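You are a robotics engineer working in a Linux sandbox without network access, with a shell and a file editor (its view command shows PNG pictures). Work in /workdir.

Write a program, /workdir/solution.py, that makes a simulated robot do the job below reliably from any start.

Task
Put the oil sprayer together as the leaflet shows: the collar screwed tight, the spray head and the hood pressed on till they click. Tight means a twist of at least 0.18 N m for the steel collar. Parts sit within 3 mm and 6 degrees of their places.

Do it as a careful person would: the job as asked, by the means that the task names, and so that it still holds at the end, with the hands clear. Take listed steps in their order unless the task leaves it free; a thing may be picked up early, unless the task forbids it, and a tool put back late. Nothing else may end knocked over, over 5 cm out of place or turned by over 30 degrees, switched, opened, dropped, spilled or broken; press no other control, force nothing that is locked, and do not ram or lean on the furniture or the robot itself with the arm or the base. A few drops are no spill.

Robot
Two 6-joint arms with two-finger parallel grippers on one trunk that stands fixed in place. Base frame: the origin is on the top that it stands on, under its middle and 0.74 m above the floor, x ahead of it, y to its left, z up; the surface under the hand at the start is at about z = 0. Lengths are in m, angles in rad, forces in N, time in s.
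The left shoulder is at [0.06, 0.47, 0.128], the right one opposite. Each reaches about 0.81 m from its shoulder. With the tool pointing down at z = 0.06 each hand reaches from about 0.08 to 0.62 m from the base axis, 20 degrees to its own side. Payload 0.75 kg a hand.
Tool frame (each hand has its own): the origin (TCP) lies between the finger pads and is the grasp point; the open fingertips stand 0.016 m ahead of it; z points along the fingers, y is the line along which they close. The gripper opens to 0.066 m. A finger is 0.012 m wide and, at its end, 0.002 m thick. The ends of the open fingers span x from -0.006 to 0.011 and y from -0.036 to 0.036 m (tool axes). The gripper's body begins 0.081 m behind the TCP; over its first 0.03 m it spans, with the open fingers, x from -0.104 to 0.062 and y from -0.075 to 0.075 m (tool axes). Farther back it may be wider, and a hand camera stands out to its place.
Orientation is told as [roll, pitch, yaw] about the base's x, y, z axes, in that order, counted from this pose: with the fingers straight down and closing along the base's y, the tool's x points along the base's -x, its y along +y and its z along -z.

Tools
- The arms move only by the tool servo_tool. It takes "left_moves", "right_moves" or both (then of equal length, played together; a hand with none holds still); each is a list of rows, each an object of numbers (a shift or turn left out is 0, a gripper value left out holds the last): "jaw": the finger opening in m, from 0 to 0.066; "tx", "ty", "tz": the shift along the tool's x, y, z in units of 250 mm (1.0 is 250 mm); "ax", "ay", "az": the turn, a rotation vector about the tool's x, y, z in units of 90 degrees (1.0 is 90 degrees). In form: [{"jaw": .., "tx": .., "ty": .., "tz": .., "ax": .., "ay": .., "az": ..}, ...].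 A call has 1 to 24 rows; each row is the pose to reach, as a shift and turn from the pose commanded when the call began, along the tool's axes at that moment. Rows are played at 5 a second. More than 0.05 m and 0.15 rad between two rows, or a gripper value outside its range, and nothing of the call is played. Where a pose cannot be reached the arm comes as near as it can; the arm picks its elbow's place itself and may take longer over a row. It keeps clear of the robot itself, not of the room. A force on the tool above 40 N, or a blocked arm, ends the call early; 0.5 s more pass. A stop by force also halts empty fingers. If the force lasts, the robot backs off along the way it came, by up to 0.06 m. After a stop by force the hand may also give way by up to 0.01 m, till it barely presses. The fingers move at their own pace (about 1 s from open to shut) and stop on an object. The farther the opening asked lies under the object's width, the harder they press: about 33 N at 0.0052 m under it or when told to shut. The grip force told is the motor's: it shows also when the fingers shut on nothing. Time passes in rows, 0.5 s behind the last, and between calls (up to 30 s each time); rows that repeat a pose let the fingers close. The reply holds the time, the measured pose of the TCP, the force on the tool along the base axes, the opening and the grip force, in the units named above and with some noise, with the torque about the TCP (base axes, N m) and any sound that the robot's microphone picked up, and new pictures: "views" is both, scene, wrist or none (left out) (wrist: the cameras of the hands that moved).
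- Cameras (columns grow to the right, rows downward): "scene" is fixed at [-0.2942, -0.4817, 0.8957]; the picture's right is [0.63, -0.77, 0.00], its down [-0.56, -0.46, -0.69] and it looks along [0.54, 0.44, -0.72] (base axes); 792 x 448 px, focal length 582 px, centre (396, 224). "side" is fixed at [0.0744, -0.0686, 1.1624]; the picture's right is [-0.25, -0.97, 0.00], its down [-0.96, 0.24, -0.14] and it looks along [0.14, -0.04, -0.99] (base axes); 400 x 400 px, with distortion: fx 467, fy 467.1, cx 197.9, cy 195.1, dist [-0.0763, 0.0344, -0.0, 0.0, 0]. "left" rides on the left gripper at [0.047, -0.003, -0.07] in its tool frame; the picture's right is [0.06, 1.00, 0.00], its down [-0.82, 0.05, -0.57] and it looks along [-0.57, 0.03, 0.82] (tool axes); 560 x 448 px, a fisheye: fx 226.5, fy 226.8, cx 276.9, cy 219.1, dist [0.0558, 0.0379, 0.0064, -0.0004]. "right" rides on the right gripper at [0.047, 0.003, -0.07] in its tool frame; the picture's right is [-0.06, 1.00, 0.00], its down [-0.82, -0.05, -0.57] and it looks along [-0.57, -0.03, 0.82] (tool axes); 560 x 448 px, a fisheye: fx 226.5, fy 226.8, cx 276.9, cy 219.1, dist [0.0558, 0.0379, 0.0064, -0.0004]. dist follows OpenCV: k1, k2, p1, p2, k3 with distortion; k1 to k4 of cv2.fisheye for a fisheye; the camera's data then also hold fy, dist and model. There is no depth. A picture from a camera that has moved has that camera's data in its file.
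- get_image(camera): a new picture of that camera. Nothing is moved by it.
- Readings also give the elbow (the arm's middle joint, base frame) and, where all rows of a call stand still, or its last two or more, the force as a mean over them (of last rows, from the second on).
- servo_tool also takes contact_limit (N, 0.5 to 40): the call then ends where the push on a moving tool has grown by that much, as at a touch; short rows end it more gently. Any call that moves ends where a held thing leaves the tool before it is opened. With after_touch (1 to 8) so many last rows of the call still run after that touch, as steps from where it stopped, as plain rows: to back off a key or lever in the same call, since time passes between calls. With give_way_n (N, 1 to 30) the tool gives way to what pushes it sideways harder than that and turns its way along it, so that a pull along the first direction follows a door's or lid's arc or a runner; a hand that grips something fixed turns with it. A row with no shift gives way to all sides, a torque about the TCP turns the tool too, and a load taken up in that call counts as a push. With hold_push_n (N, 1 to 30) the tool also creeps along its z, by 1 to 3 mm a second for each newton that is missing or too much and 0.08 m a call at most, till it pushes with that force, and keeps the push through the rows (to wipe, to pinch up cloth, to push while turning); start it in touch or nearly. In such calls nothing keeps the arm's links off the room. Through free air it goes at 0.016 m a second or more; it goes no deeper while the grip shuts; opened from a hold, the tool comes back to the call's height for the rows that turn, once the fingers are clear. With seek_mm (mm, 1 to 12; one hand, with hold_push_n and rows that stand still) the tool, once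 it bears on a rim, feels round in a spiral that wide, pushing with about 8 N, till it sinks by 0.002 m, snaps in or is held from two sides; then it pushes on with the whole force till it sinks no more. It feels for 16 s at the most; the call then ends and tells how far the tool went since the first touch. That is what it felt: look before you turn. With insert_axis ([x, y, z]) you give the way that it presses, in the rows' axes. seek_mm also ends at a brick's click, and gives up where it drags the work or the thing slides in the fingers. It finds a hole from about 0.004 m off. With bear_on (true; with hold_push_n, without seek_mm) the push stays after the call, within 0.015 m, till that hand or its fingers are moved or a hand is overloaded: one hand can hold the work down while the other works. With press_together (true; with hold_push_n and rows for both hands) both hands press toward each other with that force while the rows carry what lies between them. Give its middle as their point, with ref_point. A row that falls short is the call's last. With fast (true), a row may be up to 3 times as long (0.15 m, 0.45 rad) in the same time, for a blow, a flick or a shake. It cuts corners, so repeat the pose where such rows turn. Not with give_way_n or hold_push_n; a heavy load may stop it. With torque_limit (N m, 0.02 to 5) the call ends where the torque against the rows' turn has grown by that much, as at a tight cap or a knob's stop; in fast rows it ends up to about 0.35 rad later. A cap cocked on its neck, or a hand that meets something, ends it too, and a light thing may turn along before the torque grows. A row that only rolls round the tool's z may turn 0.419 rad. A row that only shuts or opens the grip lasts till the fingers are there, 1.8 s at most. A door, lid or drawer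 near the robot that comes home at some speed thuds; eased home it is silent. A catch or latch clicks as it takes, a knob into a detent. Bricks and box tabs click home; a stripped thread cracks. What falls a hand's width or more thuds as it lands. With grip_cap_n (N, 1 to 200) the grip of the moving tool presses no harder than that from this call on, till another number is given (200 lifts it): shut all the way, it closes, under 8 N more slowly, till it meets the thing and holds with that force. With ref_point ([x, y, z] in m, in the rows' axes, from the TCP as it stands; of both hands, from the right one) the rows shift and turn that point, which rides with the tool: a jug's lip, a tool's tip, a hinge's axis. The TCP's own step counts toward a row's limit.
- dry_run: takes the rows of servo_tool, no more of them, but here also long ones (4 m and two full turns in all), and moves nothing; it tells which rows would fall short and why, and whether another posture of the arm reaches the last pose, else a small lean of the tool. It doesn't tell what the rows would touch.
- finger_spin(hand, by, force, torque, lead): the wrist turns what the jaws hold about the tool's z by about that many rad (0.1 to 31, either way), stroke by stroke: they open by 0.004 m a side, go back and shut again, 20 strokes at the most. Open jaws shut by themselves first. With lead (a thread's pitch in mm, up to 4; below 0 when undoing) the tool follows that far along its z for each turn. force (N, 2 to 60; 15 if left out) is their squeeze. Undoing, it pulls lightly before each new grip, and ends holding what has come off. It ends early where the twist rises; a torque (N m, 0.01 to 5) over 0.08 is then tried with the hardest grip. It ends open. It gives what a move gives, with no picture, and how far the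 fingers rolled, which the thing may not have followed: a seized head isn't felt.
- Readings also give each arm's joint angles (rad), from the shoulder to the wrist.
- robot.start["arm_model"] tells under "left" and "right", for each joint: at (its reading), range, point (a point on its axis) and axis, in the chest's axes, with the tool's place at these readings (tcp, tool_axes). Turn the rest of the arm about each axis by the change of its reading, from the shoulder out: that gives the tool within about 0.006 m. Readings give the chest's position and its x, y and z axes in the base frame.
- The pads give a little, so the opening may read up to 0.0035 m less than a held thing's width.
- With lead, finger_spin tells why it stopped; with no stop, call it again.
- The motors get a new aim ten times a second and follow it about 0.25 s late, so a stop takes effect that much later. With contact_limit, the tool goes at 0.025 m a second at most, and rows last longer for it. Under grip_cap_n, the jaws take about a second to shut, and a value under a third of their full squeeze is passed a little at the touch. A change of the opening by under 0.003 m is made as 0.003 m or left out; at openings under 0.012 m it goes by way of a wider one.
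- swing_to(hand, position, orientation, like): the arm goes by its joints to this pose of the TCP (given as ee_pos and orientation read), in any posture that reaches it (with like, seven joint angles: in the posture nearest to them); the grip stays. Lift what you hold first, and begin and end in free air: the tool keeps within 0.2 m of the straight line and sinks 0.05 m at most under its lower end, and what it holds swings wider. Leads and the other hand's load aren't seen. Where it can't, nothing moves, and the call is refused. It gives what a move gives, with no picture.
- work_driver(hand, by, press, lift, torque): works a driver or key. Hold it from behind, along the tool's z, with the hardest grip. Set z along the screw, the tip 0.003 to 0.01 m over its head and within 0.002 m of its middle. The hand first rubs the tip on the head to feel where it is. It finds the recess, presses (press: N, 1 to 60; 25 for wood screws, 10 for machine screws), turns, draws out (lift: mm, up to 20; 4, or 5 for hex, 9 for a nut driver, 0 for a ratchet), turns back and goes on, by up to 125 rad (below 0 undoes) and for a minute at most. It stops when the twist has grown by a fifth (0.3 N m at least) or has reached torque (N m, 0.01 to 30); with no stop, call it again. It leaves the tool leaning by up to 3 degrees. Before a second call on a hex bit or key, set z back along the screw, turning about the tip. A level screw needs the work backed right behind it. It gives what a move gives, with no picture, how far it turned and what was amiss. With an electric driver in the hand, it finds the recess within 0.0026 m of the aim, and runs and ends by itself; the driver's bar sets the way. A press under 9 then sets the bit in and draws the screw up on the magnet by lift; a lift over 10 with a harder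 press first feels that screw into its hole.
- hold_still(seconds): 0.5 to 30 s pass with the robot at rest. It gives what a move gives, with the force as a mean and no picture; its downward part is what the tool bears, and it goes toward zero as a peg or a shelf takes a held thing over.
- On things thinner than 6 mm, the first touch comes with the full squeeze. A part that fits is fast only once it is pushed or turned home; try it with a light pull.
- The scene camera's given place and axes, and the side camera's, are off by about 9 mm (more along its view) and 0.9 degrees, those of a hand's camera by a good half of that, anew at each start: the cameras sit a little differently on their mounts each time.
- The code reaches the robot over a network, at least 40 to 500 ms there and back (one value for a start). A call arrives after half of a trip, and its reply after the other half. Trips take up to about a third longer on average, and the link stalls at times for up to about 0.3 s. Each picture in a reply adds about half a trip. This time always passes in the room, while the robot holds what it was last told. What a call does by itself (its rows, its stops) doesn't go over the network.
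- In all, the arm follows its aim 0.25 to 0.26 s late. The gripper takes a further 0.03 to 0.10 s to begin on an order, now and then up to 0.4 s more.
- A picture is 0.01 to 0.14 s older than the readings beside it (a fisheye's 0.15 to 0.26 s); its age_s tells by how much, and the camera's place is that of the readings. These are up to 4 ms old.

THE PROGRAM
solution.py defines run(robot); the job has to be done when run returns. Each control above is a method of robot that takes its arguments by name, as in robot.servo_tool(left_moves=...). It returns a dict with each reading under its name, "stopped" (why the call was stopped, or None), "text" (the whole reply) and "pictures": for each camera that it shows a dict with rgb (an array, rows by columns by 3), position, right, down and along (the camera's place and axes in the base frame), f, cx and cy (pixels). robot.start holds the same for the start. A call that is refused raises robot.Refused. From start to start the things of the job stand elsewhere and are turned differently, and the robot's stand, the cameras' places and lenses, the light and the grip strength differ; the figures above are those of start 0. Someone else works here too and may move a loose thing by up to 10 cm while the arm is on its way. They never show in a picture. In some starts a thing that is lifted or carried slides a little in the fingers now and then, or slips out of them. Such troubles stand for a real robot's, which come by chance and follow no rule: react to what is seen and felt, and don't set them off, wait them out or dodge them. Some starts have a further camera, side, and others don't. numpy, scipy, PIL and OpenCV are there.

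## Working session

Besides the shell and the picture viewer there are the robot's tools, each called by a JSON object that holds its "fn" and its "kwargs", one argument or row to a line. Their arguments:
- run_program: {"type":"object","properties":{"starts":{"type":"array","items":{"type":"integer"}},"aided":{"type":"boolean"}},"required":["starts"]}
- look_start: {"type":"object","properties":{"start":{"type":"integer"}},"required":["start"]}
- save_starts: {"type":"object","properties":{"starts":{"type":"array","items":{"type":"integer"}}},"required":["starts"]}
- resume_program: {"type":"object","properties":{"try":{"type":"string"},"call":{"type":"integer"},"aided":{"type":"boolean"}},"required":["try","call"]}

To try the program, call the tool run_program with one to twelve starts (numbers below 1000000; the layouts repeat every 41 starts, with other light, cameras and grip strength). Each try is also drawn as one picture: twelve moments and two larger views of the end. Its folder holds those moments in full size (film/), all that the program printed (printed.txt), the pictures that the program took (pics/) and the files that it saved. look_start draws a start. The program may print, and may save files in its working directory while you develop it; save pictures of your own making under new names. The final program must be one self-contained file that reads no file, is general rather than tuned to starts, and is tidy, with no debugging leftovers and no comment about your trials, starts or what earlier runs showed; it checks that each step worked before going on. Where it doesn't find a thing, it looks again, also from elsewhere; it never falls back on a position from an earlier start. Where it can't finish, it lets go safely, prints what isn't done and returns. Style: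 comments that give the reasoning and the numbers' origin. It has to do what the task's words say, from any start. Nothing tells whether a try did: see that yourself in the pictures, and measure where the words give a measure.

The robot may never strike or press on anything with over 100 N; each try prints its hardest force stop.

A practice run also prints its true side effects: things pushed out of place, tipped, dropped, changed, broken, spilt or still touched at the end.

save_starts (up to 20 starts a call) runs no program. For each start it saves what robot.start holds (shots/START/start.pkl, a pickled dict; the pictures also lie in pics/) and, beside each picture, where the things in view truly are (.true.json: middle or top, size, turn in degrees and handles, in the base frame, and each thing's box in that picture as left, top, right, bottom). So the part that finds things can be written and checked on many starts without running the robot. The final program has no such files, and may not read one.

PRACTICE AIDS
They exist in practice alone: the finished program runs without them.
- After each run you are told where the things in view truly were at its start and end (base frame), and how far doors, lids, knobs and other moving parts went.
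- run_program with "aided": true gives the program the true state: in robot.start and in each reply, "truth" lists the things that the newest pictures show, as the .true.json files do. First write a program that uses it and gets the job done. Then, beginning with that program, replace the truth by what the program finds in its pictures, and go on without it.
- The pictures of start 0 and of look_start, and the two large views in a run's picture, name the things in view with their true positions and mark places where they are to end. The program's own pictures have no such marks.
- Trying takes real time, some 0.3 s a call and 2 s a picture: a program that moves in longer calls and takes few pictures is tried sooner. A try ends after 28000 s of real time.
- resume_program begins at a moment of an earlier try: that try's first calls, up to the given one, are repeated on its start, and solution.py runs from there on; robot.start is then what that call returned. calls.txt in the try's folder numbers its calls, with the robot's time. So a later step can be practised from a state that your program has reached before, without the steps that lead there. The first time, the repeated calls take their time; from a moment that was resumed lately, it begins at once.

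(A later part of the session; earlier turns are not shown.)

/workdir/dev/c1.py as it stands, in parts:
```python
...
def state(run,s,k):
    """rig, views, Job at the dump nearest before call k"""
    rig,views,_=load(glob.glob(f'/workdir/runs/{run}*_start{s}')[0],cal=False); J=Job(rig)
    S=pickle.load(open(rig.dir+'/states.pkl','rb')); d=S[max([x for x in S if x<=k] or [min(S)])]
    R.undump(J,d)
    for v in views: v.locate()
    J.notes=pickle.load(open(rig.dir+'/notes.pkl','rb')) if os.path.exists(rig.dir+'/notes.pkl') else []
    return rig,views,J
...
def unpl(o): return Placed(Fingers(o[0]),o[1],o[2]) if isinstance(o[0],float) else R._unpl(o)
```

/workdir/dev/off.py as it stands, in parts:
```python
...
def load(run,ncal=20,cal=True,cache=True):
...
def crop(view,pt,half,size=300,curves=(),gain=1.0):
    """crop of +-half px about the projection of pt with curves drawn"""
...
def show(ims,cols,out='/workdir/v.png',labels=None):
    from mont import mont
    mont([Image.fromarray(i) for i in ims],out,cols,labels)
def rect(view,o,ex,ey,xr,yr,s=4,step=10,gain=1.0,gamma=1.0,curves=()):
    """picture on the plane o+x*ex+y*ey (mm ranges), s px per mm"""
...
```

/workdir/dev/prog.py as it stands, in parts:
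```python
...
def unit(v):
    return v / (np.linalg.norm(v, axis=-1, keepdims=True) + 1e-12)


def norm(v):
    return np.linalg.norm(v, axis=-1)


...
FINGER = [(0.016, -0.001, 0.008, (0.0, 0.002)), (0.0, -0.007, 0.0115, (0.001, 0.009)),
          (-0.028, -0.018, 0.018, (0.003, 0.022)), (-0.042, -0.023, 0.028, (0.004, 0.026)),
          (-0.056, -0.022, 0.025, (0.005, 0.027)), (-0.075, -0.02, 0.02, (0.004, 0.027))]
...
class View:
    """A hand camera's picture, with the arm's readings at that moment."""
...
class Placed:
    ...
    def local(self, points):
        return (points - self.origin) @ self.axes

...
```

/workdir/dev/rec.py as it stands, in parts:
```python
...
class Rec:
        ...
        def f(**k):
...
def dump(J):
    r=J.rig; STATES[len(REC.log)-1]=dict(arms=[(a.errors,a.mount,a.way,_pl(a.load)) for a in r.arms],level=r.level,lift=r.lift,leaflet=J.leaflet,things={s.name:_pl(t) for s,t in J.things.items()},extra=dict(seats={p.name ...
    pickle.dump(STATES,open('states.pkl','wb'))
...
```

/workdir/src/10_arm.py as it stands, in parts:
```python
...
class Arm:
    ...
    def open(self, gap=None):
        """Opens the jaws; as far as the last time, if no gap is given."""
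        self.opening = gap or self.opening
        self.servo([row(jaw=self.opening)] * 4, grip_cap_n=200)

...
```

```bash
cd /workdir && cat src/70_hands.py src/80_job.py
```

```text
# ---------------------------------------------------------------- handling

# The least quality of a close look's fit that counts as seeing a part. The faintest part,
# the glass bottle, gives about 0.15; bare wood gives up to 0.05.
SEEN = 0.09


class Hands(Planner):
    """The moves that the job is made of."""

    def travel(self, arm, goal):
        """Where a route straightens the wrist, the arm may stop short; it goes on from there."""
        for _ in range(3):
            if np.abs(goal - arm.q).max() < 0.02:
                return
            path = self.route(arm, goal)
            if path is not None:
                with suppress(FellShort):
                    return arm.follow(path)
        raise Trouble(f"there is no free way for the {arm.name} arm")

    def park(self, arm):
        self.travel(arm, parked(arm))

    def withdraw(self, arm):
        """Goes straight back to where the hand came from."""
        if arm.way_out:
            arm.line(*arm.way_out, 0.012)
            arm.way_out = None

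    def release(self, arm):
        arm.open()
        arm.load = None
        self.withdraw(arm)

    def come_down(self, arm, stance, part, height, offset):
        """Comes down on a part, looking again on the way, until the point `offset` of the
        tool is on the part's axis at this height."""
        self.travel(arm, stance.above)
        thing, axes, views = self.things[part], stance.axes, []
        for rise, doubt in ((0.015, 0.004), (0.0, 0.0015)):
            views.append(arm.look())
            seen = self.refit(thing, views, doubt)
            note('down',part,seen,thing) #dev
            if seen.quality < SEEN or way_of(seen) != way_of(thing):
                raise Trouble(f"the {part.name} is not where it was")
            if way_of(thing) == LYING:
                axes = turn(cross(thing.axis, seen.axis)) @ axes
            thing = self.things[part] = seen
            place = thing.at(height) - axes @ offset
            arm.way_out = place + HOVER * UP, axes
            arm.line(place + rise * UP, axes, 0.012)
        arm.settle(place, axes)

    def take(self, carry):
        """Picks a part up."""
        arm, grip, part = carry.arm, carry.grip, carry.held.shape.part
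        self.park(self.rig.other(arm))
        arm.open(grip.opening)
        self.come_down(arm, carry.take, part, grip.height, PAD)
        arm.shut()
        st(arm,'gripped') #dev
        if not arm.holds(grip.width):
            raise Trouble(f"the {part.name} is not between the fingers")
        arm.load = carry.held
        self.carried = carry._replace(take=Stance(0, *arm.pose(), carry.take.above))
        del self.things[part]
        if part is BOTTLE:
            arm.way_out = arm.way_out[0] - (HOVER - LOW) * UP, arm.way_out[1]
        self.withdraw(arm)

    def still_holds(self, arm):
        if not arm.holds(self.carried.grip.width):
            raise Trouble(f"the {self.carried.held.shape.name} has slipped")

    def set_down(self, arm, stance):
        """Sets down what the hand holds; a millimetre too deep, so that it surely stands."""
        self.travel(arm, stance.above)
        self.still_holds(arm)
        arm.way_out = stance.place + HOVER * UP, stance.axes
        arm.line(stance.place + 0.01 * UP, stance.axes, 0.012)
        arm.line(stance.place - 0.001 * UP, stance.axes, 0.004)
        thing = arm.load.carried(stance.place, stance.axes)
        self.release(arm)
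        # A round part may have turned in the fingers, so its spin is set anew.
        way, spot = way_of(thing), np.r_[thing.middle[:2], self.floor(thing.middle)]
        self.things[thing.shape.part] = resting(thing.shape, way, spot, np.arctan2(thing.axis[1], thing.axis[0]) * (way == LYING))

    def move(self, carry):
        """Takes a part to another place on the board."""
        part = carry.held.shape.part
        say('move',part.name,'cost %.1f'%carry.cost,carry.arm.name,carry.grip.height,carry.held.axis,'to',carry.put.place) #dev
        self.take(carry)
        self.set_down(carry.arm, carry.put)
        seen = self.refit(self.things[part], [carry.arm.look()])
        note('set',part,seen,self.things[part]) #dev
        if seen.quality < SEEN:
            raise Trouble(f"the {part.name} did not stay where it was set down")
        self.things[part] = seen.moved((self.things[part].middle - seen.middle) * UP)

    def sight(self, watcher, others=()):
        """A view of the bottle from the side, and the level direction across it. The camera's
        place is uncertain by some mm, so it is set by where the bottle shows."""
        view, bottle = watcher.look(), self.things[BOTTLE]
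        across = cross(unit((bottle.origin - view.centre) * [1, 1, 0]), UP)
        seen = fit(bottle, [view], freedom([0.003 * across, 0.003 * UP]), bottle.at(bottle.shape.length), others)
        note('sight',BOTTLE,seen,bottle,[view],others) #dev
        view.centre = view.centre + bottle.origin - seen.origin
        return view, across, seen.quality

    def watch(self, arm, lookouts, doubt):
        """Finds the part that an arm holds over the bottle, in the other hand's views from
        one or two lookouts. One view tells nothing about the distance."""
        watcher, sights = self.rig.other(arm), []
        for q in lookouts:
            self.travel(watcher, q)
            place, axes = arm.pose()
            fingers = Placed(Fingers(arm.gap), place, axes)
            sights.append(self.sight(watcher, [fingers]))
        self.still_holds(arm)
        views, (across, *_), _ = zip(*sights)
        level = [doubt * across, doubt * cross(across, UP)][:len(views)]
        # A part can slide down between the pads, and swing about the line between them.
        held = arm.load.carried(place, axes)
        seen = fit(held, views, freedom(level + [doubt * UP], [3 * doubt * axes[:, 0], 12 * doubt * axes[:, 1]]),
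                   place + axes @ PAD, [fingers, self.things[BOTTLE]])
        note('watch%d'%len(views),held.shape,seen,held,views,[fingers,self.things[BOTTLE]]) #dev
        arm.load = seen.gripped(place, axes)

    def aimed(self, arm, height):
        """The pose in which the held part is upright on the bottle's axis, its foot at this height."""
        axes = arm.pose()[1]
        axes = turn(cross(axes @ arm.load.axis, UP)) @ axes
        return self.things[BOTTLE].origin + height * UP - axes @ arm.load.origin, axes

    def bring(self, carry):
        """Takes the held part over the bottle. Returns the lookouts for the other hand."""
        arm, bottle = carry.arm, self.things[BOTTLE]
        self.travel(arm, carry.put.above)
        view, held = arm.look(), arm.load.carried(*arm.pose())
        seen = fit(bottle, [view], freedom(0.003 * np.eye(3)[:2]), bottle.middle, [held])
        note('over',BOTTLE,seen,bottle,None,[held]) #dev
        path = arm.line_path(carry.put.place, carry.put.axes, 0.02)
        others = np.concatenate([arm_balls(arm, q, OPEN, True) for q in [arm.q] + path])
        return self.lookouts(self.rig.other(arm), bottle.at(ENTRY[held.shape]), others)

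    def line_up(self, arm, lookouts):
        """Holds a part just over its entry. Tells whether it is seen within 2 mm of the
        bottle's axis, which is the play of the filter tube in the neck."""
        entry = ENTRY[arm.load.shape]
        lookouts = sorted(lookouts, key=lambda q: norm(q - self.rig.other(arm).q))
        self.watch(arm, lookouts, 0.003)
        arm.way_out = self.aimed(arm, entry + 0.012)
        arm.line(*self.aimed(arm, entry + 0.005), 0.004)
        arm.settle(*self.aimed(arm, entry + 0.004), arm.load.origin)
        self.watch(arm, lookouts[1:], 0.001)
        say('off %.1f'%(self.off_axis(arm)*1000)) #dev
        return self.off_axis(arm) < 0.002

    def lower(self, arm, height):
        """Lowers the held part, slowly where it enters, and tells whether it got there. The
        arm is soft, so a part that catches stays high, after a push of a few newtons."""
        inside = ENTRY[arm.load.shape] - 0.008
        for stop, step in ((max(inside, height), 0.003), (min(inside, height + 0.01), 0.006), (height, 0.003)):
            if self.foot(arm) - 0.002 > stop >= height:
                arm.line(*self.aimed(arm, stop), step)
                say('lower %.3f'%stop,np.round(self.things[BOTTLE].local(arm.load.carried(*arm.pose()).origin)*1000,1),arm.force) #dev
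                if self.foot(arm) > stop + 0.005:
                    return False
        return True

    def foot(self, arm):
        """The height of the held part's foot over the bottle's."""
        return self.things[BOTTLE].local(arm.load.carried(*arm.pose()).origin)[2]

    def off_axis(self, arm):
        return norm(self.things[BOTTLE].local(arm.load.carried(*arm.pose()).origin)[:2])


# ---------------------------------------------------------------- the job

PITCH, THREAD = 0.003, 4 * np.pi      # the collar sinks 6 mm in two turns
# The wrist reads about a quarter more than it gives, and 0.04 N m of friction on top. So
# this reading is some 0.3 N m at the collar: well over 0.18, and half of what the pads can give.
TIGHT = 0.45
TRIES = 12


class Job(Hands):
    def __init__(self, rig):
        super().__init__(rig)
        self.seats = {}          # the parts on the bottle, with the heights of their feet
        self.turned = 0.0        # how far the collar has been screwed on
        self.carried = None      # the latest Carry, with the stance in which the part was taken
        self.views = []

    @property
    def todo(self):
        """The parts that are not home yet, in the leaflet's order."""
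        return [part for part in PARTS[1:] if self.seats.get(part) != HOME[part]]

    # -- looking round

    def survey(self, number):
        """Looks over the table with both hands and finds what is on it. Each further survey
        is taken from other places, and from higher, as the sprayer has grown."""
        shift = np.array([0.02 * np.cos(2.4 * number), 0.04 * np.sin(2.4 * number), 0.03]) * (number > 0)
        views = []
        for arm in self.rig.arms:
            arm.open(OPEN)
            arm.follow(arm.joint_path(parked(arm)))
        for arm in self.rig.arms:
            for q in survey_angles(arm, shift):
                arm.follow(arm.joint_path(q))
                views.append(arm.look())
            arm.follow(arm.joint_path(parked(arm)))
        if BOARD not in self.things:
            self.views += views
            self.find_furniture(self.views, calibrate(self.rig.arms, self.views))
        chart = Chart(views)
        self.things = {BOARD: self.things[BOARD], BLOCK: self.find_block(chart)}
        # A part that only rested on the bottle may have come off.
        part = next(iter(self.todo), None)
        if not (part is COLLAR and self.turned > STROKE):
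            self.seats.pop(part, None)
        for shape in FOUND:
            thing = shape not in self.seats and self.search(Stack(self.seats) if shape is BOTTLE else shape, chart)
            if thing:
                self.things[shape] = thing
        # One that is not on the table may have fallen into its place. The filter tube's dark
        # bore would show there; any other is noted as not quite home, and is felt for later.
        if self.carried and BOTTLE in self.things and part not in (None, *self.things, *self.seats):
            if part is not FILTER:
                self.set_seat(part, REST[part] + 0.001)
            elif hollow(Placed(FILTER, self.things[BOTTLE].at(HOME[FILTER]), np.eye(3)), views) < -3:
                self.set_seat(part, HOME[part])
        for shape in PARTS:
            if shape not in (*self.things, *self.seats):
                raise Trouble(f"the {shape.name} was not found")

    def set_seat(self, part, height):
        self.seats[part] = height
        foot = self.things[BOTTLE].origin
        self.things[BOTTLE] = resting(Stack(self.seats), STANDING, np.r_[foot[:2], self.floor(foot)])

    # -- the steps

    def place_bottle(self):
        """Moves the bottle to where both hands can work on it, unless it is well placed."""
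        bottle = self.things[BOTTLE]
        reach = max(norm((bottle.origin - arm.shoulder)[:2]) for arm in self.rig.arms)
        choices = [(self.outlook(bottle.origin, self.todo), None)] if way_of(bottle) == STANDING and reach < 0.57 else []
        for spot in self.free_spots(BOTTLE, BOTTLE.radius, 4):
            carry = self.carry(bottle, resting(bottle.shape, STANDING, spot))
            choices.append((self.outlook(spot, self.todo) + carry.cost + 3 * bool(self.seats), carry))
        say('bottle',[(round(c,1),k and k.put and k.put.place[:2]) for c,k in choices]) #dev
        cost, carry = cheapest(choices)
        if cost == np.inf:
            raise Trouble("there is no place to work on the bottle")
        if carry:
            self.move(carry)

    def mount(self, part):
        """Takes a part from the table and puts it on the bottle."""
        carry = self.mounting(self.things[part])
        for _ in range(3):
            cost, first = self.detour(part) if carry.cost > 6 else (np.inf, None)
            if cost < carry.cost:
                self.move(first)
                carry = self.mounting(self.things[part])
        if carry.cost == np.inf:
            raise Trouble(f"the {part.name} cannot be taken where it is")
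        arm = carry.arm
        say('mount',part.name,'cost %.1f'%carry.cost,arm.name,carry.grip.height,carry.held.axis) #dev
        self.take(carry)
        lookouts = self.bring(carry)
        for _ in range(4):
            self.rig.heard = ""
            if self.line_up(arm, lookouts) and self.lower(arm, REST[part] + carry.grip.drop):
                home = part in (HEAD, HOOD) and self.snap_on(arm)
                if self.foot(arm) < ENTRY[part] - 0.002 or home:
                    break
            arm.line(*arm.way_out, 0.006)
        else:
            raise Trouble(f"the {part.name} does not go in")
        self.still_holds(arm)
        self.set_seat(part, HOME[part] if home else REST[part])
        self.release(arm)
        if self.sight(self.rig.other(arm))[2] < SEEN:
            raise Trouble(f"the bottle is not seen with the {part.name} on it")

    def snap_on(self, arm):
        """Presses the held cap home, harder each time up to the 30 N that a push fit may
        need; the way that it has yet to go adds up to 8 N. Tells whether it is home."""
        part = arm.load.shape
        for force in (12, 19, 26):
            arm.press(*self.aimed(arm, HOME[part]), force)
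            say('press',force,self.rig.heard,np.round(self.things[BOTTLE].local(arm.load.carried(*arm.pose()).origin)*1000,1),arm.force) #dev
            if "snap" in self.rig.heard or "click" in self.rig.heard:
                return True
            if self.foot(arm) > ENTRY[part] - 0.001:
                return False
        return self.foot(arm) < HOME[part] + 0.0015

    def push_home(self, part):
        """Grips a part that should be sitting on the bottle, and presses it home."""
        grip, height = GRIPS[part][0], self.seats[part] + GRIPS[part][0].height
        _, arm, stance = cheapest([(stance.cost, arm, stance) for arm in self.rig.arms for stance in [self.over_bottle(arm, height)]])
        if stance.cost == np.inf:
            raise Trouble(f"the {part.name} cannot be reached")
        self.park(self.rig.other(arm))
        arm.open(grip.opening)
        self.come_down(arm, stance, BOTTLE, height, PAD)
        arm.shut()
        if not arm.holds(grip.width):
            raise Trouble(f"the {part.name} is not on the bottle")
        arm.load, self.rig.heard = grip.held(part, 0.0), ""
        self.carried = Carry(0, arm, grip, arm.load)
        if part is PUMP or self.snap_on(arm):
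            self.set_seat(part, HOME[part])
        self.release(arm)
        if part in self.todo:
            raise Trouble(f"the {part.name} does not click")

    def screw(self):
        """Screws the collar tight while the other hand holds the bottle."""
        cost, arm, turning, hold = self.screwing()
        if cost == np.inf:
            raise Trouble("there is no room to hold the bottle")
        holder = self.rig.other(arm)
        say('screw cost %.1f'%cost,arm.name,hold.place,hold.axes[:,2]) #dev
        self.park(arm)
        for hand in (holder, arm):
            hand.open(OPEN)
        self.travel(holder, hold.above)
        holder.way_out = holder.pose()
        holder.line(hold.place, hold.axes, 0.012)
        holder.shut()
        st(holder,'holds') #dev
        if not holder.holds(2 * BOTTLE.radius):
            raise Trouble("the bottle is not between the fingers")
        # The collar's axis has to be the wrist's, or it would be swung round.
        self.come_down(arm, turning, BOTTLE, self.seats[COLLAR] + COLLAR_GRIP, PAD * UP)
        self.tighten(arm, arm.q[5])
        self.set_seat(COLLAR, HOME[COLLAR])
        self.release(arm)
        self.park(arm)
        self.release(holder)

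    def stroke(self, arm, start, by):
        """Takes a new grip at the roll `start` and turns the collar, until the twist rises.
        With 16 N the pads slip at 0.35 N m, which spares the thread when the stop comes late."""
        back = np.linspace(0, start - arm.q[5], 8)[1:]
        arm.servo([row(jaw=0.056)] * 2 + [row(swing=roll * UP, jaw=0.056) for roll in back])
        arm.shut(16)
        if not arm.holds(2 * COLLAR.radius):
            raise Trouble("the collar is not between the fingers")
        # The first stroke bears down a little, so that the thread takes.
        sink = PITCH * by / (2 * np.pi) + 0.0015 * (self.turned < STROKE / 2)
        start = arm.q[5]
        reply = arm.servo([row(share * sink * UP, share * by * UP) for share in np.linspace(0, 1, 25)[1:]],
                          torque_limit=0.12 if by > 0 else 0.5)
        self.turned += arm.q[5] - start
        self.set_seat(COLLAR, REST[COLLAR] - PITCH * np.clip(self.turned, 0, THREAD - 0.5) / (2 * np.pi))
        say('stroke turned %.2f'%self.turned,'twist',arm.twist,'gap %.1f'%(arm.gap*1000),arm.pose()[0]*1000,bool(reply['stopped'])) #dev
        return bool(reply["stopped"]) or arm.twist > 0.2

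    def tighten(self, arm, middle):
        """Turns the collar in strokes about the roll `middle`, until it is tight."""
        for _ in range(20):
            before = self.turned
            if not self.stroke(arm, middle - STROKE / 2, STROKE):
                continue
            if self.turned > THREAD - 2:
                # With the full grip, each small step adds up to 0.1 N m.
                for _ in range(16):
                    arm.servo([row(swing=0.025 * UP)] * 2, grip_cap_n=200)
                    say('twist',arm.twist) #dev
                    if arm.twist > TIGHT:
                        return
            elif self.turned < before + 0.3:
                # It binds before the thread's end even in a new grip, so it is cocked: undo it.
                for _ in range(int(self.turned / STROKE) + 2):
                    self.stroke(arm, middle + STROKE / 2, -STROKE)
                self.turned = 0.0
        raise Trouble("the collar does not go tight")

    def assemble(self):
        """Does the steps that are left."""
        self.place_bottle()
        for part in self.todo:
            dump(self) #dev
            if part not in self.seats:
                self.mount(part)
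                self.turned = 0.0
            dump(self) #dev
            if part is COLLAR:
                self.screw()
            elif part in self.todo:
                self.push_home(part)

    def clear_hands(self):
        """Empties both hands and parks them. A part that has entered its place is let go
        there; any other is put back where it was taken."""
        for arm in sorted(self.rig.arms, key=lambda arm: -arm.pose()[0][2]):
            part = arm.load and arm.holds(self.carried.grip.width) and arm.load.shape.part
            if part and part not in self.seats and not (arm.way_out and self.entered(arm)):
                self.withdraw(arm)
                self.park(self.rig.other(arm))
                self.set_down(arm, self.carried.take)
            elif arm.way_out or arm.load:
                self.release(arm)
            self.park(arm)

    def entered(self, arm):
        part = arm.load.shape
        return part in ENTRY and self.foot(arm) < ENTRY[part] - 0.006 and self.off_axis(arm) < 0.005


def run(robot):
    job, done = Job(Rig(robot)), False
    for number in range(TRIES):
        try:
            if number:
                job.clear_hands()
            # The last two tries only serve to let go safely.
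            if not done and number < TRIES - 2:
                job.survey(number)
                dump(job) #dev
                job.assemble()
                done = True
                job.clear_hands()
            break
        except Trouble as trouble:
            say('TROUBLE',trouble); dump(job) #dev
            print(f"Trouble: {trouble}.")
    left = ", ".join(part.name for part in job.todo) or "the last check"
    print("The oil sprayer is put together." if done else f"Not done: {left}.")
```

```bash
cd /workdir && cat dev/rec.py dev/main.py dev/c1.py dev/c3.py dev/off.py dev/o.sh; ls runs | tail -30; df -h /workdir | tail -1; free -m
```

```text
import pickle, traceback, sys, time, os, glob
np.set_printoptions(precision=4,suppress=True,linewidth=200)
class Rec:
    def __init__(s,robot):
        s.robot=robot; s.start=robot.start; s.Refused=robot.Refused; s.f=open('out.txt','w'); s.t=time.time(); s.old=[]
        if REPLAY:
            s.old=pickle.load(open(glob.glob('/workdir/runs/'+REPLAY[0]+'*/log.pkl')[0],'rb'))[:REPLAY[1]+1]; s.start=s.old[0][2]
        s.log=[('start',{},s.start)]
    def __getattr__(s,n):
        def f(**k):
            if len(s.log)<len(s.old):
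                n0,k,r=s.old[len(s.log)]
                assert n0==n,('replay differs',len(s.log),n0,n)
            else:
                try: r=getattr(s.robot,n)(**k)
                except s.Refused as e: say('   REFUSED',n,e); raise
            s.log.append((n,k,r))
            extra=''
            more={x:r[x] for x in r if not x.startswith(('stopped','left_','right_','chest','left joints','right joints')) and x not in('stopped','text','time_s','pictures','taken','truth')}
            if r.get('stopped') or extra or more: say('   #%d %s stopped=%s %s %s'%(len(s.log)-1,n,r.get('stopped'),extra,more))
            return r
        return f
    def skip(s,rig):
        s.log=list(s.old); rig.reply=[r for n,k,r in s.log if 'left_ee_pos' in r][-1]
        for a in rig.arms: a.read()
    def save(s): pickle.dump(s.log,open('log.pkl','wb')); say('real time',round(time.time()-s.t))
REC=None
def say(*a): print('[%d]'%(len(REC.log)-1) if REC else '',*a,file=REC.f if REC else sys.stdout,flush=True)
def recorded(fn):
    def run(robot):
        global REC
        REC=Rec(robot)
        try: fn(REC)
        except Exception: say(traceback.format_exc()); print('EXC',traceback.format_exc()[-300:])
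        finally: REC.save()
    return run

SHAPES={p.name:p for p in PARTS+[BOARD,BLOCK]}
def _pl(x): return None if x is None else ({p.name:h for p,h in x.shape.seats.items()} if isinstance(x.shape,Stack) else x.shape.name,x.origin,x.axes,x.quality)
def _unpl(d): return None if d is None else Placed(Stack({SHAPES[n]:h for n,h in d[0].items()}) if isinstance(d[0],dict) else SHAPES[d[0]],*d[1:])
STATES={}
def dump(J):
    r=J.rig; STATES[len(REC.log)-1]=dict(arms=[(a.errors,a.mount,a.way,_pl(a.load)) for a in r.arms],level=r.level,lift=r.lift,leaflet=J.leaflet,things={s.name:_pl(t) for s,t in J.things.items()},extra=dict(seats={p.name:h for p,h in J.seats.items()},turned=J.turned,outs=[a.way_out for a in r.arms]))
    pickle.dump(STATES,open('states.pkl','wb'))
def undump(J,d):
    r=J.rig
    for a,(e,m,w,l) in zip(r.arms,d['arms']): a.errors,a.mount,a.way,a.load=e,m,w,_unpl(l)
    r.level,r.lift,J.leaflet=d['level'],d['lift'],d['leaflet']; J.things={SHAPES[n]:_unpl(t) for n,t in d['things'].items()}
    e=d['extra']; J.seats={SHAPES[n]:h for n,h in e['seats'].items()}; J.turned=e['turned']
    for a,o in zip(r.arms,e['outs']): a.way_out=o
def restore(J):
    S=pickle.load(open(glob.glob('/workdir/runs/'+REPLAY[0]+'*/states.pkl')[0],'rb')); STATES.update({k:v for k,v in S.items() if k<=REPLAY[1]})
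    undump(J,S[max(k for k in S if k<=REPLAY[1])]); REC.skip(J.rig)

NOTES=[]
def note(tag,part,seen,was,views=None,others=()):
    say(tag,part.name,'q %.2f'%seen.quality,np.round((seen.origin-was.origin)*1000,1),'tilt %.1f'%np.degrees(norm(cross(seen.axis,was.axis))))
    NOTES.append((len(REC.log)-1,tag,part.name,_pl(seen),_pl(was),[(o.shape.gap,o.origin,o.axes) if isinstance(o.shape,Fingers) else _pl(o) for o in others],len(views or [])))
    pickle.dump(NOTES,open('notes.pkl','wb'))
def st(arm,tag=''):
    p,R=arm.pose(); say(tag,arm.name,'p',np.round(p*1000,1),'gap',round(arm.gap*1000,1))
run=recorded(run)
from off import *
import types
def state(run,s,k):
    """rig, views, Job at the dump nearest before call k"""
    rig,views,_=load(glob.glob(f'/workdir/runs/{run}*_start{s}')[0],cal=False); J=Job(rig)
    S=pickle.load(open(rig.dir+'/states.pkl','rb')); d=S[max([x for x in S if x<=k] or [min(S)])]
    R.undump(J,d)
    for v in views: v.locate()
    J.notes=pickle.load(open(rig.dir+'/notes.pkl','rb')) if os.path.exists(rig.dir+'/notes.pkl') else []
    return rig,views,J
R=types.ModuleType('R'); R.__dict__.update({k:v for k,v in prog.__dict__.items() if not k.startswith('__')}); exec(open('/workdir/dev/rec.py').read(),R.__dict__)
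def unpl(o): return Placed(Fingers(o[0]),o[1],o[2]) if isinstance(o[0],float) else R._unpl(o)
"""c3.py RUN START:call[,call] ... : draws the held part's fits noted at these calls, upright"""
from c1 import *
ims=[];lab=[]
for a in sys.argv[2:]:
    s,ks=a.split(':'); rig,views,J=state(sys.argv[1],s,999)
    for k in map(int,ks.split(',')):
        for kk,tag,name,seen,was,others,n in J.notes:
            if kk==k and tag.startswith('watch'):
                th=unpl(seen); b=unpl(others[1])
                for v in [v for v in views if v.k<=k][-max(n,1):]:
                    v.locate(); v.free
                    sg=[x for x in J.notes if x[0]==v.k and x[1]=='sight'][0]; v.centre=v.centre+sg[4][1]-sg[3][1]
                    ims.append(crop(v,th.origin,227*0.04/norm(v.centre-th.origin),390,[np.concatenate(outline_pts(th,v,0.003)),np.concatenate(outline_pts(b,v,0.003))],1.3)[::-1,::-1].copy()); lab.append(f'{s} {k} {tag} {name[:6]} {th.quality:.2f}')
show(ims,4,labels=lab)
import sys,pickle,json,glob,os,re
sys.path.insert(0,'/workdir/dev'); sys.path.insert(0,'/workdir')
from prog import *
import prog; prog.say=print; prog.note=prog.st=prog.dump=lambda *a,**k:None
from PIL import Image
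np.set_printoptions(precision=4,suppress=True,linewidth=200)
class Fake:
    def __init__(s,start): s.start=start
def truth(start):
    d={}
    for f in glob.glob(f'/workdir/shots/{start if start<60 else start%41}/pics/*.true.json'):
        for t in json.load(open(f))['things']: d[t['name'].split()[-1]]=t
    return d
def load(run,ncal=20,cal=True,cache=True):
    if not run.startswith('/'): run=glob.glob(f'/workdir/runs/{run}*')[0]
    log=pickle.load(open(run+'/log.pkl','rb'))
    if isinstance(log[0],dict): log=[('x',{},r) for r in log]
    if 'arm_model' not in log[0][2]: log.insert(0,('start',{},pickle.load(open('/workdir/shots/'+run.split('start')[-1]+'/start.pkl','rb'))))
    rig=Rig(Fake(log[0][2])); views=[]
    for k,(n,kw,r) in enumerate(log[1:],1):
        if 'left_ee_pos' in r:
            rig.reply=r
            for a in rig.arms: a.read()
        for a in rig.arms:
            if a.name in r.get('pictures',{}):
                v=View(a,r['pictures'][a.name]); v.k=k; v.both=[(b.q.copy(),b.gap) for b in rig.arms]; views.append(v)
    pts=None
    if cal:
        f=run+'/cal.pkl'
        if cache and os.path.exists(f):
            st,pts=pickle.load(open(f,'rb'))
            for a,s in zip(rig.arms,st): a.errors,a.mount=s
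        else:
            pts=calibrate(rig.arms,views[:ncal]); pickle.dump(([(a.errors,a.mount) for a in rig.arms],pts),open(f,'wb'))
        for v in views: v.locate()
    rig.log=log; rig.start=int(run.split('start')[-1]); rig.dir=run
    return rig,views,pts
def circle(c,r,axis=UP,n=48):
    axis=unit(np.asarray(axis,float)); a=unit(cross(axis,np.array([0.3,0.9,0.1]))); b=cross(axis,a); t=np.linspace(0,2*np.pi,n+1)[:,None]
    return np.asarray(c)+r*(a*np.cos(t)+b*np.sin(t))
def crop(view,pt,half,size=300,curves=(),gain=1.0):
    """crop of +-half px about the projection of pt with curves drawn"""
    c=view.project(np.asarray(pt,float)); s=size/(2*half)
    M=np.array([[s,0,size/2-0.5-s*c[0]],[0,s,size/2-0.5-s*c[1]]])
    im=cv2.warpAffine(view.rgb,M,(size,size),flags=cv2.INTER_CUBIC)
    if gain!=1: im=np.clip(im*float(gain),0,255).astype('u1')
    cols=[(255,0,0),(0,0,255),(0,200,0),(255,0,255),(0,200,200)]
    for k,cu in enumerate(curves):
        p=view.project(cu)*s+M[:,2]
        for x in p: cv2.circle(im,(int(x[0]*16),int(x[1]*16)),10,cols[k%5],-1,cv2.LINE_AA,4)
    return im
def show(ims,cols,out='/workdir/v.png',labels=None):
    from mont import mont
    mont([Image.fromarray(i) for i in ims],out,cols,labels)
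def rect(view,o,ex,ey,xr,yr,s=4,step=10,gain=1.0,gamma=1.0,curves=()):
    """picture on the plane o+x*ex+y*ey (mm ranges), s px per mm"""
    x=np.arange(xr[0]*s,xr[1]*s)/s; y=np.arange(yr[0]*s,yr[1]*s)/s
    P=view.project(o+x[None,:,None]/1000*ex+y[:,None,None]/1000*ey).astype('f4')
    im=cv2.remap(view.rgb,P[...,0],P[...,1],cv2.INTER_CUBIC)
    im=np.clip(255*(im/255.*gain)**gamma,0,255).astype('u1')
    if step:
        for gx in range(int(np.ceil(xr[0]/step))*step,int(xr[1]),step):
            cv2.putText(im,str(gx),(int((gx-xr[0])*s)-8,im.shape[0]-4),0,0.33,(255,255,0))
            for gy in range(int(np.ceil(yr[0]/step))*step,int(yr[1]),step):
                cv2.circle(im,(int((gx-xr[0])*s),int((gy-yr[0])*s)),1,(255,0,0) if gx and gy else (0,255,255),-1)
        for gy in range(int(np.ceil(yr[0]/step))*step,int(yr[1]),step): cv2.putText(im,str(gy),(0,int((gy-yr[0])*s)+3),0,0.33,(255,255,0))
    return im
def other_pose(rig,v):
    i=1-rig.arms.index(v.arm); return rig.arms[i].pose(v.both[i][0])
NAMES=dict(bottle=BOTTLE,tube=FILTER,pump=PUMP,collar=COLLAR,head=HEAD,hood=HOOD)
def true_pose(t,part):
    c=np.array(t['centre']); tilt=t['tilt']
    if part is PUMP and tilt>45: return [resting(part,LYING,np.r_[c[:2],0.012],np.radians(t['yaw'])+k*np.pi/2) for k in range(4)]
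    axes=ry(np.pi if tilt>135 else 0)
    return [Placed(part,c-part.length/2*axes[:,2],axes)]
def best_views(views,p,n=8):
    sc=[sample(v.free,v.project(p)[None,None])[0,0]/norm(v.centre-p) for v in views]
    return [views[i] for i in np.argsort(sc)[::-1][:n] if sc[i]>0]
def outline_pts(th,v,step=0.002):
    p,a,ins=th.shape.outline(th.local(v.centre),step); p=th.origin+p@th.axes.T
    return [p[ins!=0],p[ins==0]]
def draw(th,v,size=200,half=None):
    L=getattr(th.shape,'length',0.15); c=th.at(L/2) if hasattr(th.shape,'length') else th.origin
    d=norm(c-v.centre); half=half or 227*(0.55*np.hypot(L,2*getattr(th.shape,'radius',0.03))+0.006)/d
    return crop(v,c,half,size,outline_pts(th,v,half*d/227/14))
SURV=[0,1,6,9,10,14,15,26,27,28,34,38]
def surv(s): return load(f'/workdir/runs/010_start{s}')
#!/bin/bash
# o.sh RUN START [from] [to]
cat /workdir/runs/$1*_start$2/out.txt | sed 's/np.float64//g; s/array//g; s/  */ /g' | grep -v "lookouts\|#[0-9]* servo_tool stopped=None" | awk -v a=${3:-0} -v b=${4:-9999} '{k=$1; gsub(/[\[\]]/,"",k); if (k+0==0 || (k+0>=a && k+0<=b)) print}' | cut -c1-${W:-150}
012_start8
013_start0
013_start22
013_start26
014_start0
015_start0
016_start0
017_start0
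018_start0
019_start0
020_start0
021_start0
022_start100
022_start101
022_start102
022_start103
022_start104
022_start105
023_start106
023_start107
023_start108
023_start109
023_start110
023_start111
023_start112
023_start113
023_start114
023_start115
023_start116
023_start117
/dev/vda        252G  5.5G   76G   7% /
               total        used        free      shared  buff/cache   available
Mem:            3984         347        3436          13         427        3636
Swap:              0           0           0
```

```bash
cd /workdir && cat > dev/d1.py <<'E'
"""collect watch views into a small data set"""
from c1 import *
import gc
out=[]
for d in sorted(glob.glob('/workdir/runs/023_start*')):
    s=d.split('start')[-1]
    if not os.path.exists(d+'/log.pkl'): continue
    rig,views,J=state('023',s,9999)
    vk={v.k:v for v in views}
    for kk,tag,name,seen,was,others,n in J.notes:
        if tag.startswith('watch'):
            vs=[v for v in views if v.k<=kk][-n:]
            rec=dict(start=int(s),k=kk,name=name,seen=seen,was=was,fingers=others[0],bottle=others[1],views=[])
            for v in vs:
                sg=[x for x in J.notes if x[0]==v.k and x[1]=='sight'][0]
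                rec['views'].append(dict(k=v.k,rgb=v.rgb,focal=v.focal,middle=v.middle,dist=v.dist,gap=v.gap,tcp=v.tcp,tool=v.tool,centre=v.centre,axes=v.axes,sight=sg[3],fingers=sg[5][0],arm=v.arm.name))
            out.append(rec)
    print(s,len(out)); del rig,views,J; gc.collect()
pickle.dump(out,open('/workdir/dev/watch23.pkl','wb'))
E
cd dev && python3 d1.py; python3 - <<'E'
import pickle,glob
n=pickle.load(open('/workdir/runs/022_start100/notes.pkl','rb'))
for x in n[:12]: print(x[0],x[1],x[2],len(x), x[5] if len(x)>5 and x[1].startswith('w') else '')
E
```

```text
106 10
107 28
108 40
109 50
110 60
111 70
112 80
114 90
115 100
116 114
117 124
49 down bottle 7 
51 down bottle 7 
61 set bottle 7 
67 down filter tube 7 
69 down filter tube 7 
83 watch2 bottle 7 [(0.0306, array([0.20887185, 0.06157787, 0.23732141]), array([[-0.24467823,  0.96428912,  0.1013857 ],
       [ 0.90209627,  0.26472873, -0.34079469],
       [-0.35546432,  0.00807462, -0.93465497]]))]
83 watch2 filter tube 7 [(0.0306, array([0.20887185, 0.06157787, 0.23732141]), array([[-0.24467823,  0.96428912,  0.1013857 ],
       [ 0.90209627,  0.26472873, -0.34079469],
       [-0.35546432,  0.00807462, -0.93465497]])), ({'bottle': 0.0}, array([0.20903455, 0.05968663, 0.01200014]), array([[1., 0., 0.],
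       [0., 1., 0.],
       [0., 0., 1.]]), np.float32(0.14860341))]
86 watch1 bottle 7 [(0.0306, array([0.20717474, 0.06036642, 0.22760755]), array([[-0.24826115,  0.96434132,  0.09171813],
       [ 0.90834184,  0.26464567, -0.32384837],
       [-0.33657317,  0.00291245, -0.94165281]]))]
86 watch1 filter tube 7 [(0.0306, array([0.20717474, 0.06036642, 0.22760755]), array([[-0.24826115,  0.96434132,  0.09171813],
       [ 0.90834184,  0.26464567, -0.32384837],
       [-0.33657317,  0.00291245, -0.94165281]])), ({'bottle': 0.0}, array([0.20918854, 0.05994949, 0.01235155]), array([[1., 0., 0.],
       [0., 1., 0.],
       [0., 0., 1.]]), np.float32(0.1397611))]
92 confirm filter tube 7 
96 down pump 7 
98 down pump 7 
```

```bash
cd /workdir/dev && cat > d2.py <<'E'
from c1 import *
W=pickle.load(open('/workdir/dev/watch23.pkl','rb'))
def mk(d):
    v=View.__new__(View); v.__dict__.update({k:d[k] for k in d}); v.centre=v.centre.copy(); return v
def finger_pts(f,n=6,F=None):
    F=F or FINGER; out=[]
    for side in (1,-1):
        c=np.array([[[x,side*(y+f.shape.gap/2),z] for x in xs for y in ys] for z,*xs,ys in F])
        out.append(np.concatenate([np.linspace(a,b,n).reshape(-1,3) for a,b in zip(c,c[1:])]))
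    return [f.origin+p@f.axes.T for p in out]
def up(im): return im[::-1,::-1].copy()
if __name__=='__main__':
    ims=[];lab=[]
    for r in W:
        if r['name']==sys.argv[1] and len(r['views'])==2:
            for d in r['views']:
                v=mk(d); f=unpl(d['fingers']); c=f.origin
                e=unit(f.local(v.centre))
                ims.append(up(crop(v,c-0.005*f.axis,227*0.05/norm(v.centre-c),390,finger_pts(f) if len(sys.argv)>3 else (),1.6))); lab.append(f"{r['start']} {r['k']} az {np.degrees(np.arctan2(e[1],e[0])):.0f} z {e[2]:.1f}")
    a=int(sys.argv[2]); show(ims[a:a+12],4,labels=lab[a:a+12]); print(len(ims))
E
python3 d2.py "spray head" 0 1
```

```text
20
```

View /workdir/v.png

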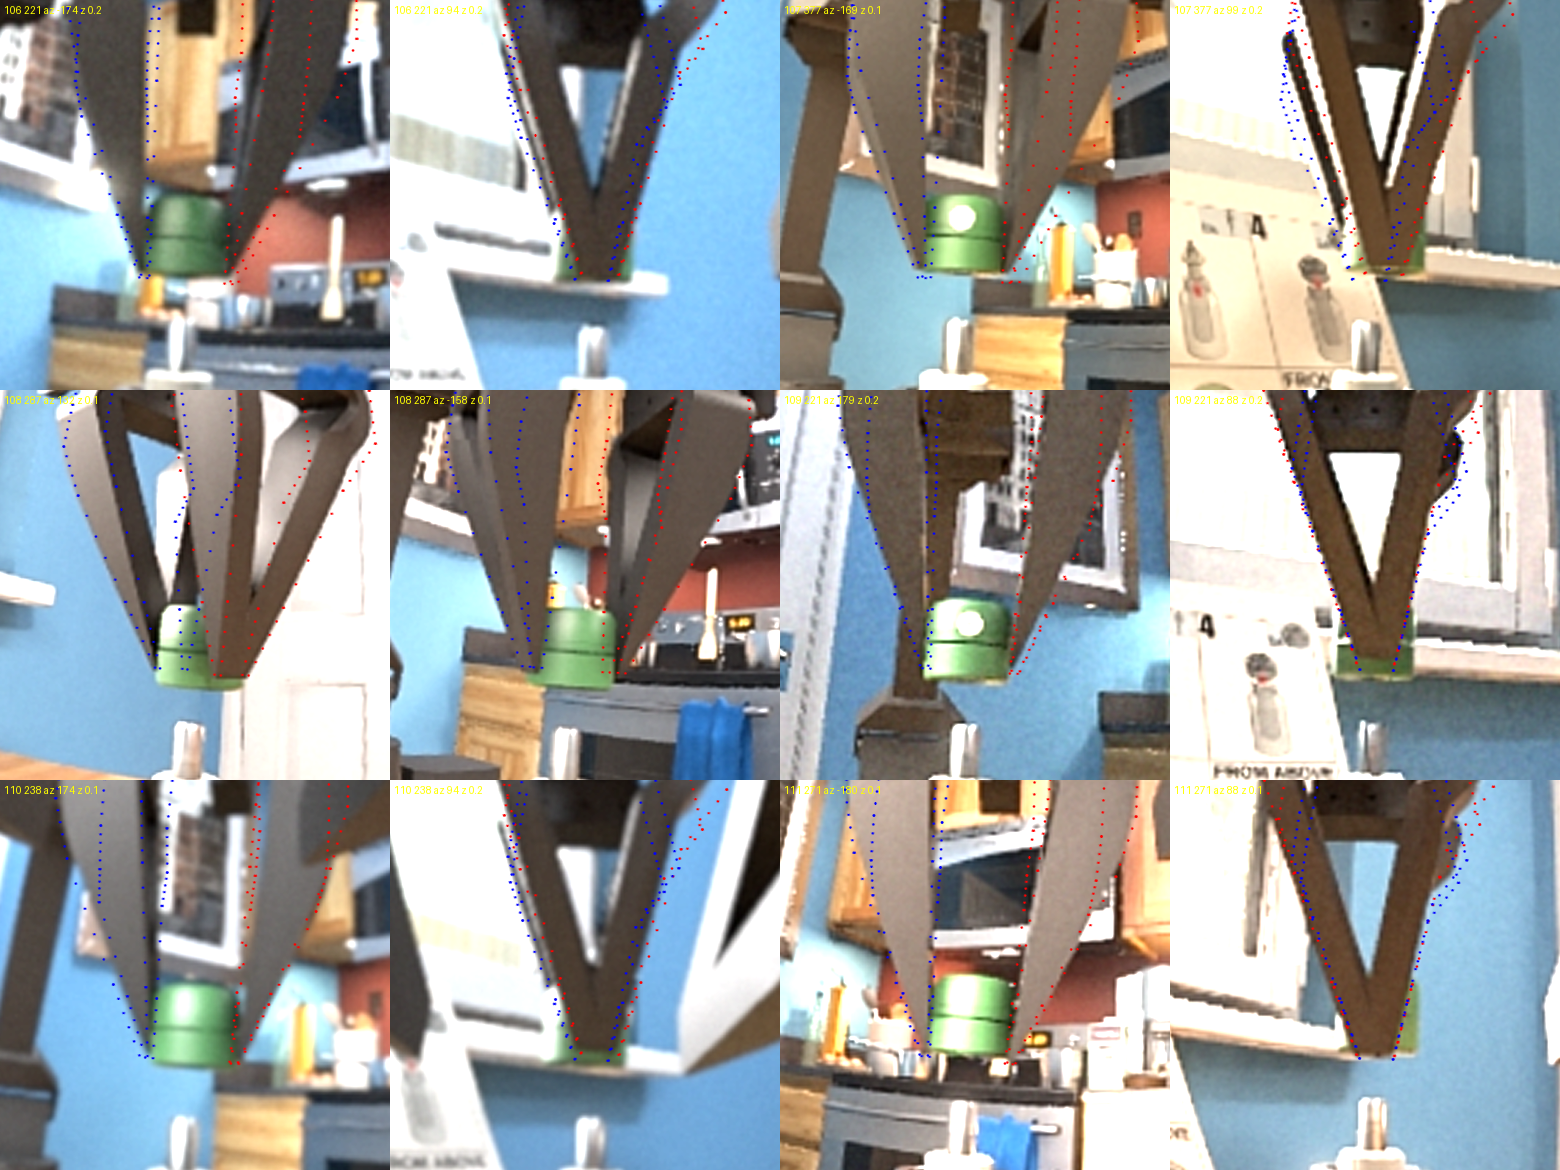

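```bash
cd /workdir/dev && cat > d3.py <<'E'
from d2 import *
ims=[];lab=[]
def get(s,k,i):
    r=[r for r in W if r['start']==s and r['k']==k][0]; d=r['views'][i]; return mk(d),unpl(d['fingers'])
for s,k,i,pl in ((111,271,1,'y'),(109,221,1,'y'),(111,271,0,'x'),(109,221,0,'x')):
    try: v,f=get(s,k,i)
    except IndexError: print([ (r['k'],r['name']) for r in W if r['start']==s]); continue
    X,Y,Z=f.axes.T; e=f.local(v.centre); g=f.shape.gap
    if pl=='y': im=rect(v,f.origin+np.sign(e[1])*(g/2+0.008)*Y,X,Z,(-40,40),(-60,25),s=9,step=10,gain=1.8)
    else: im=rect(v,f.origin+np.sign(e[0])*0.01*X,Y,Z,(-40,40),(-60,25),s=9,step=10,gain=1.8)
    ims.append(im); lab.append(f'{s} {pl} gap {g*1000:.1f} eye {np.round(e*1000)}')
show(ims,2,labels=lab)
E
python3 d3.py
```

```text
(no output)
```

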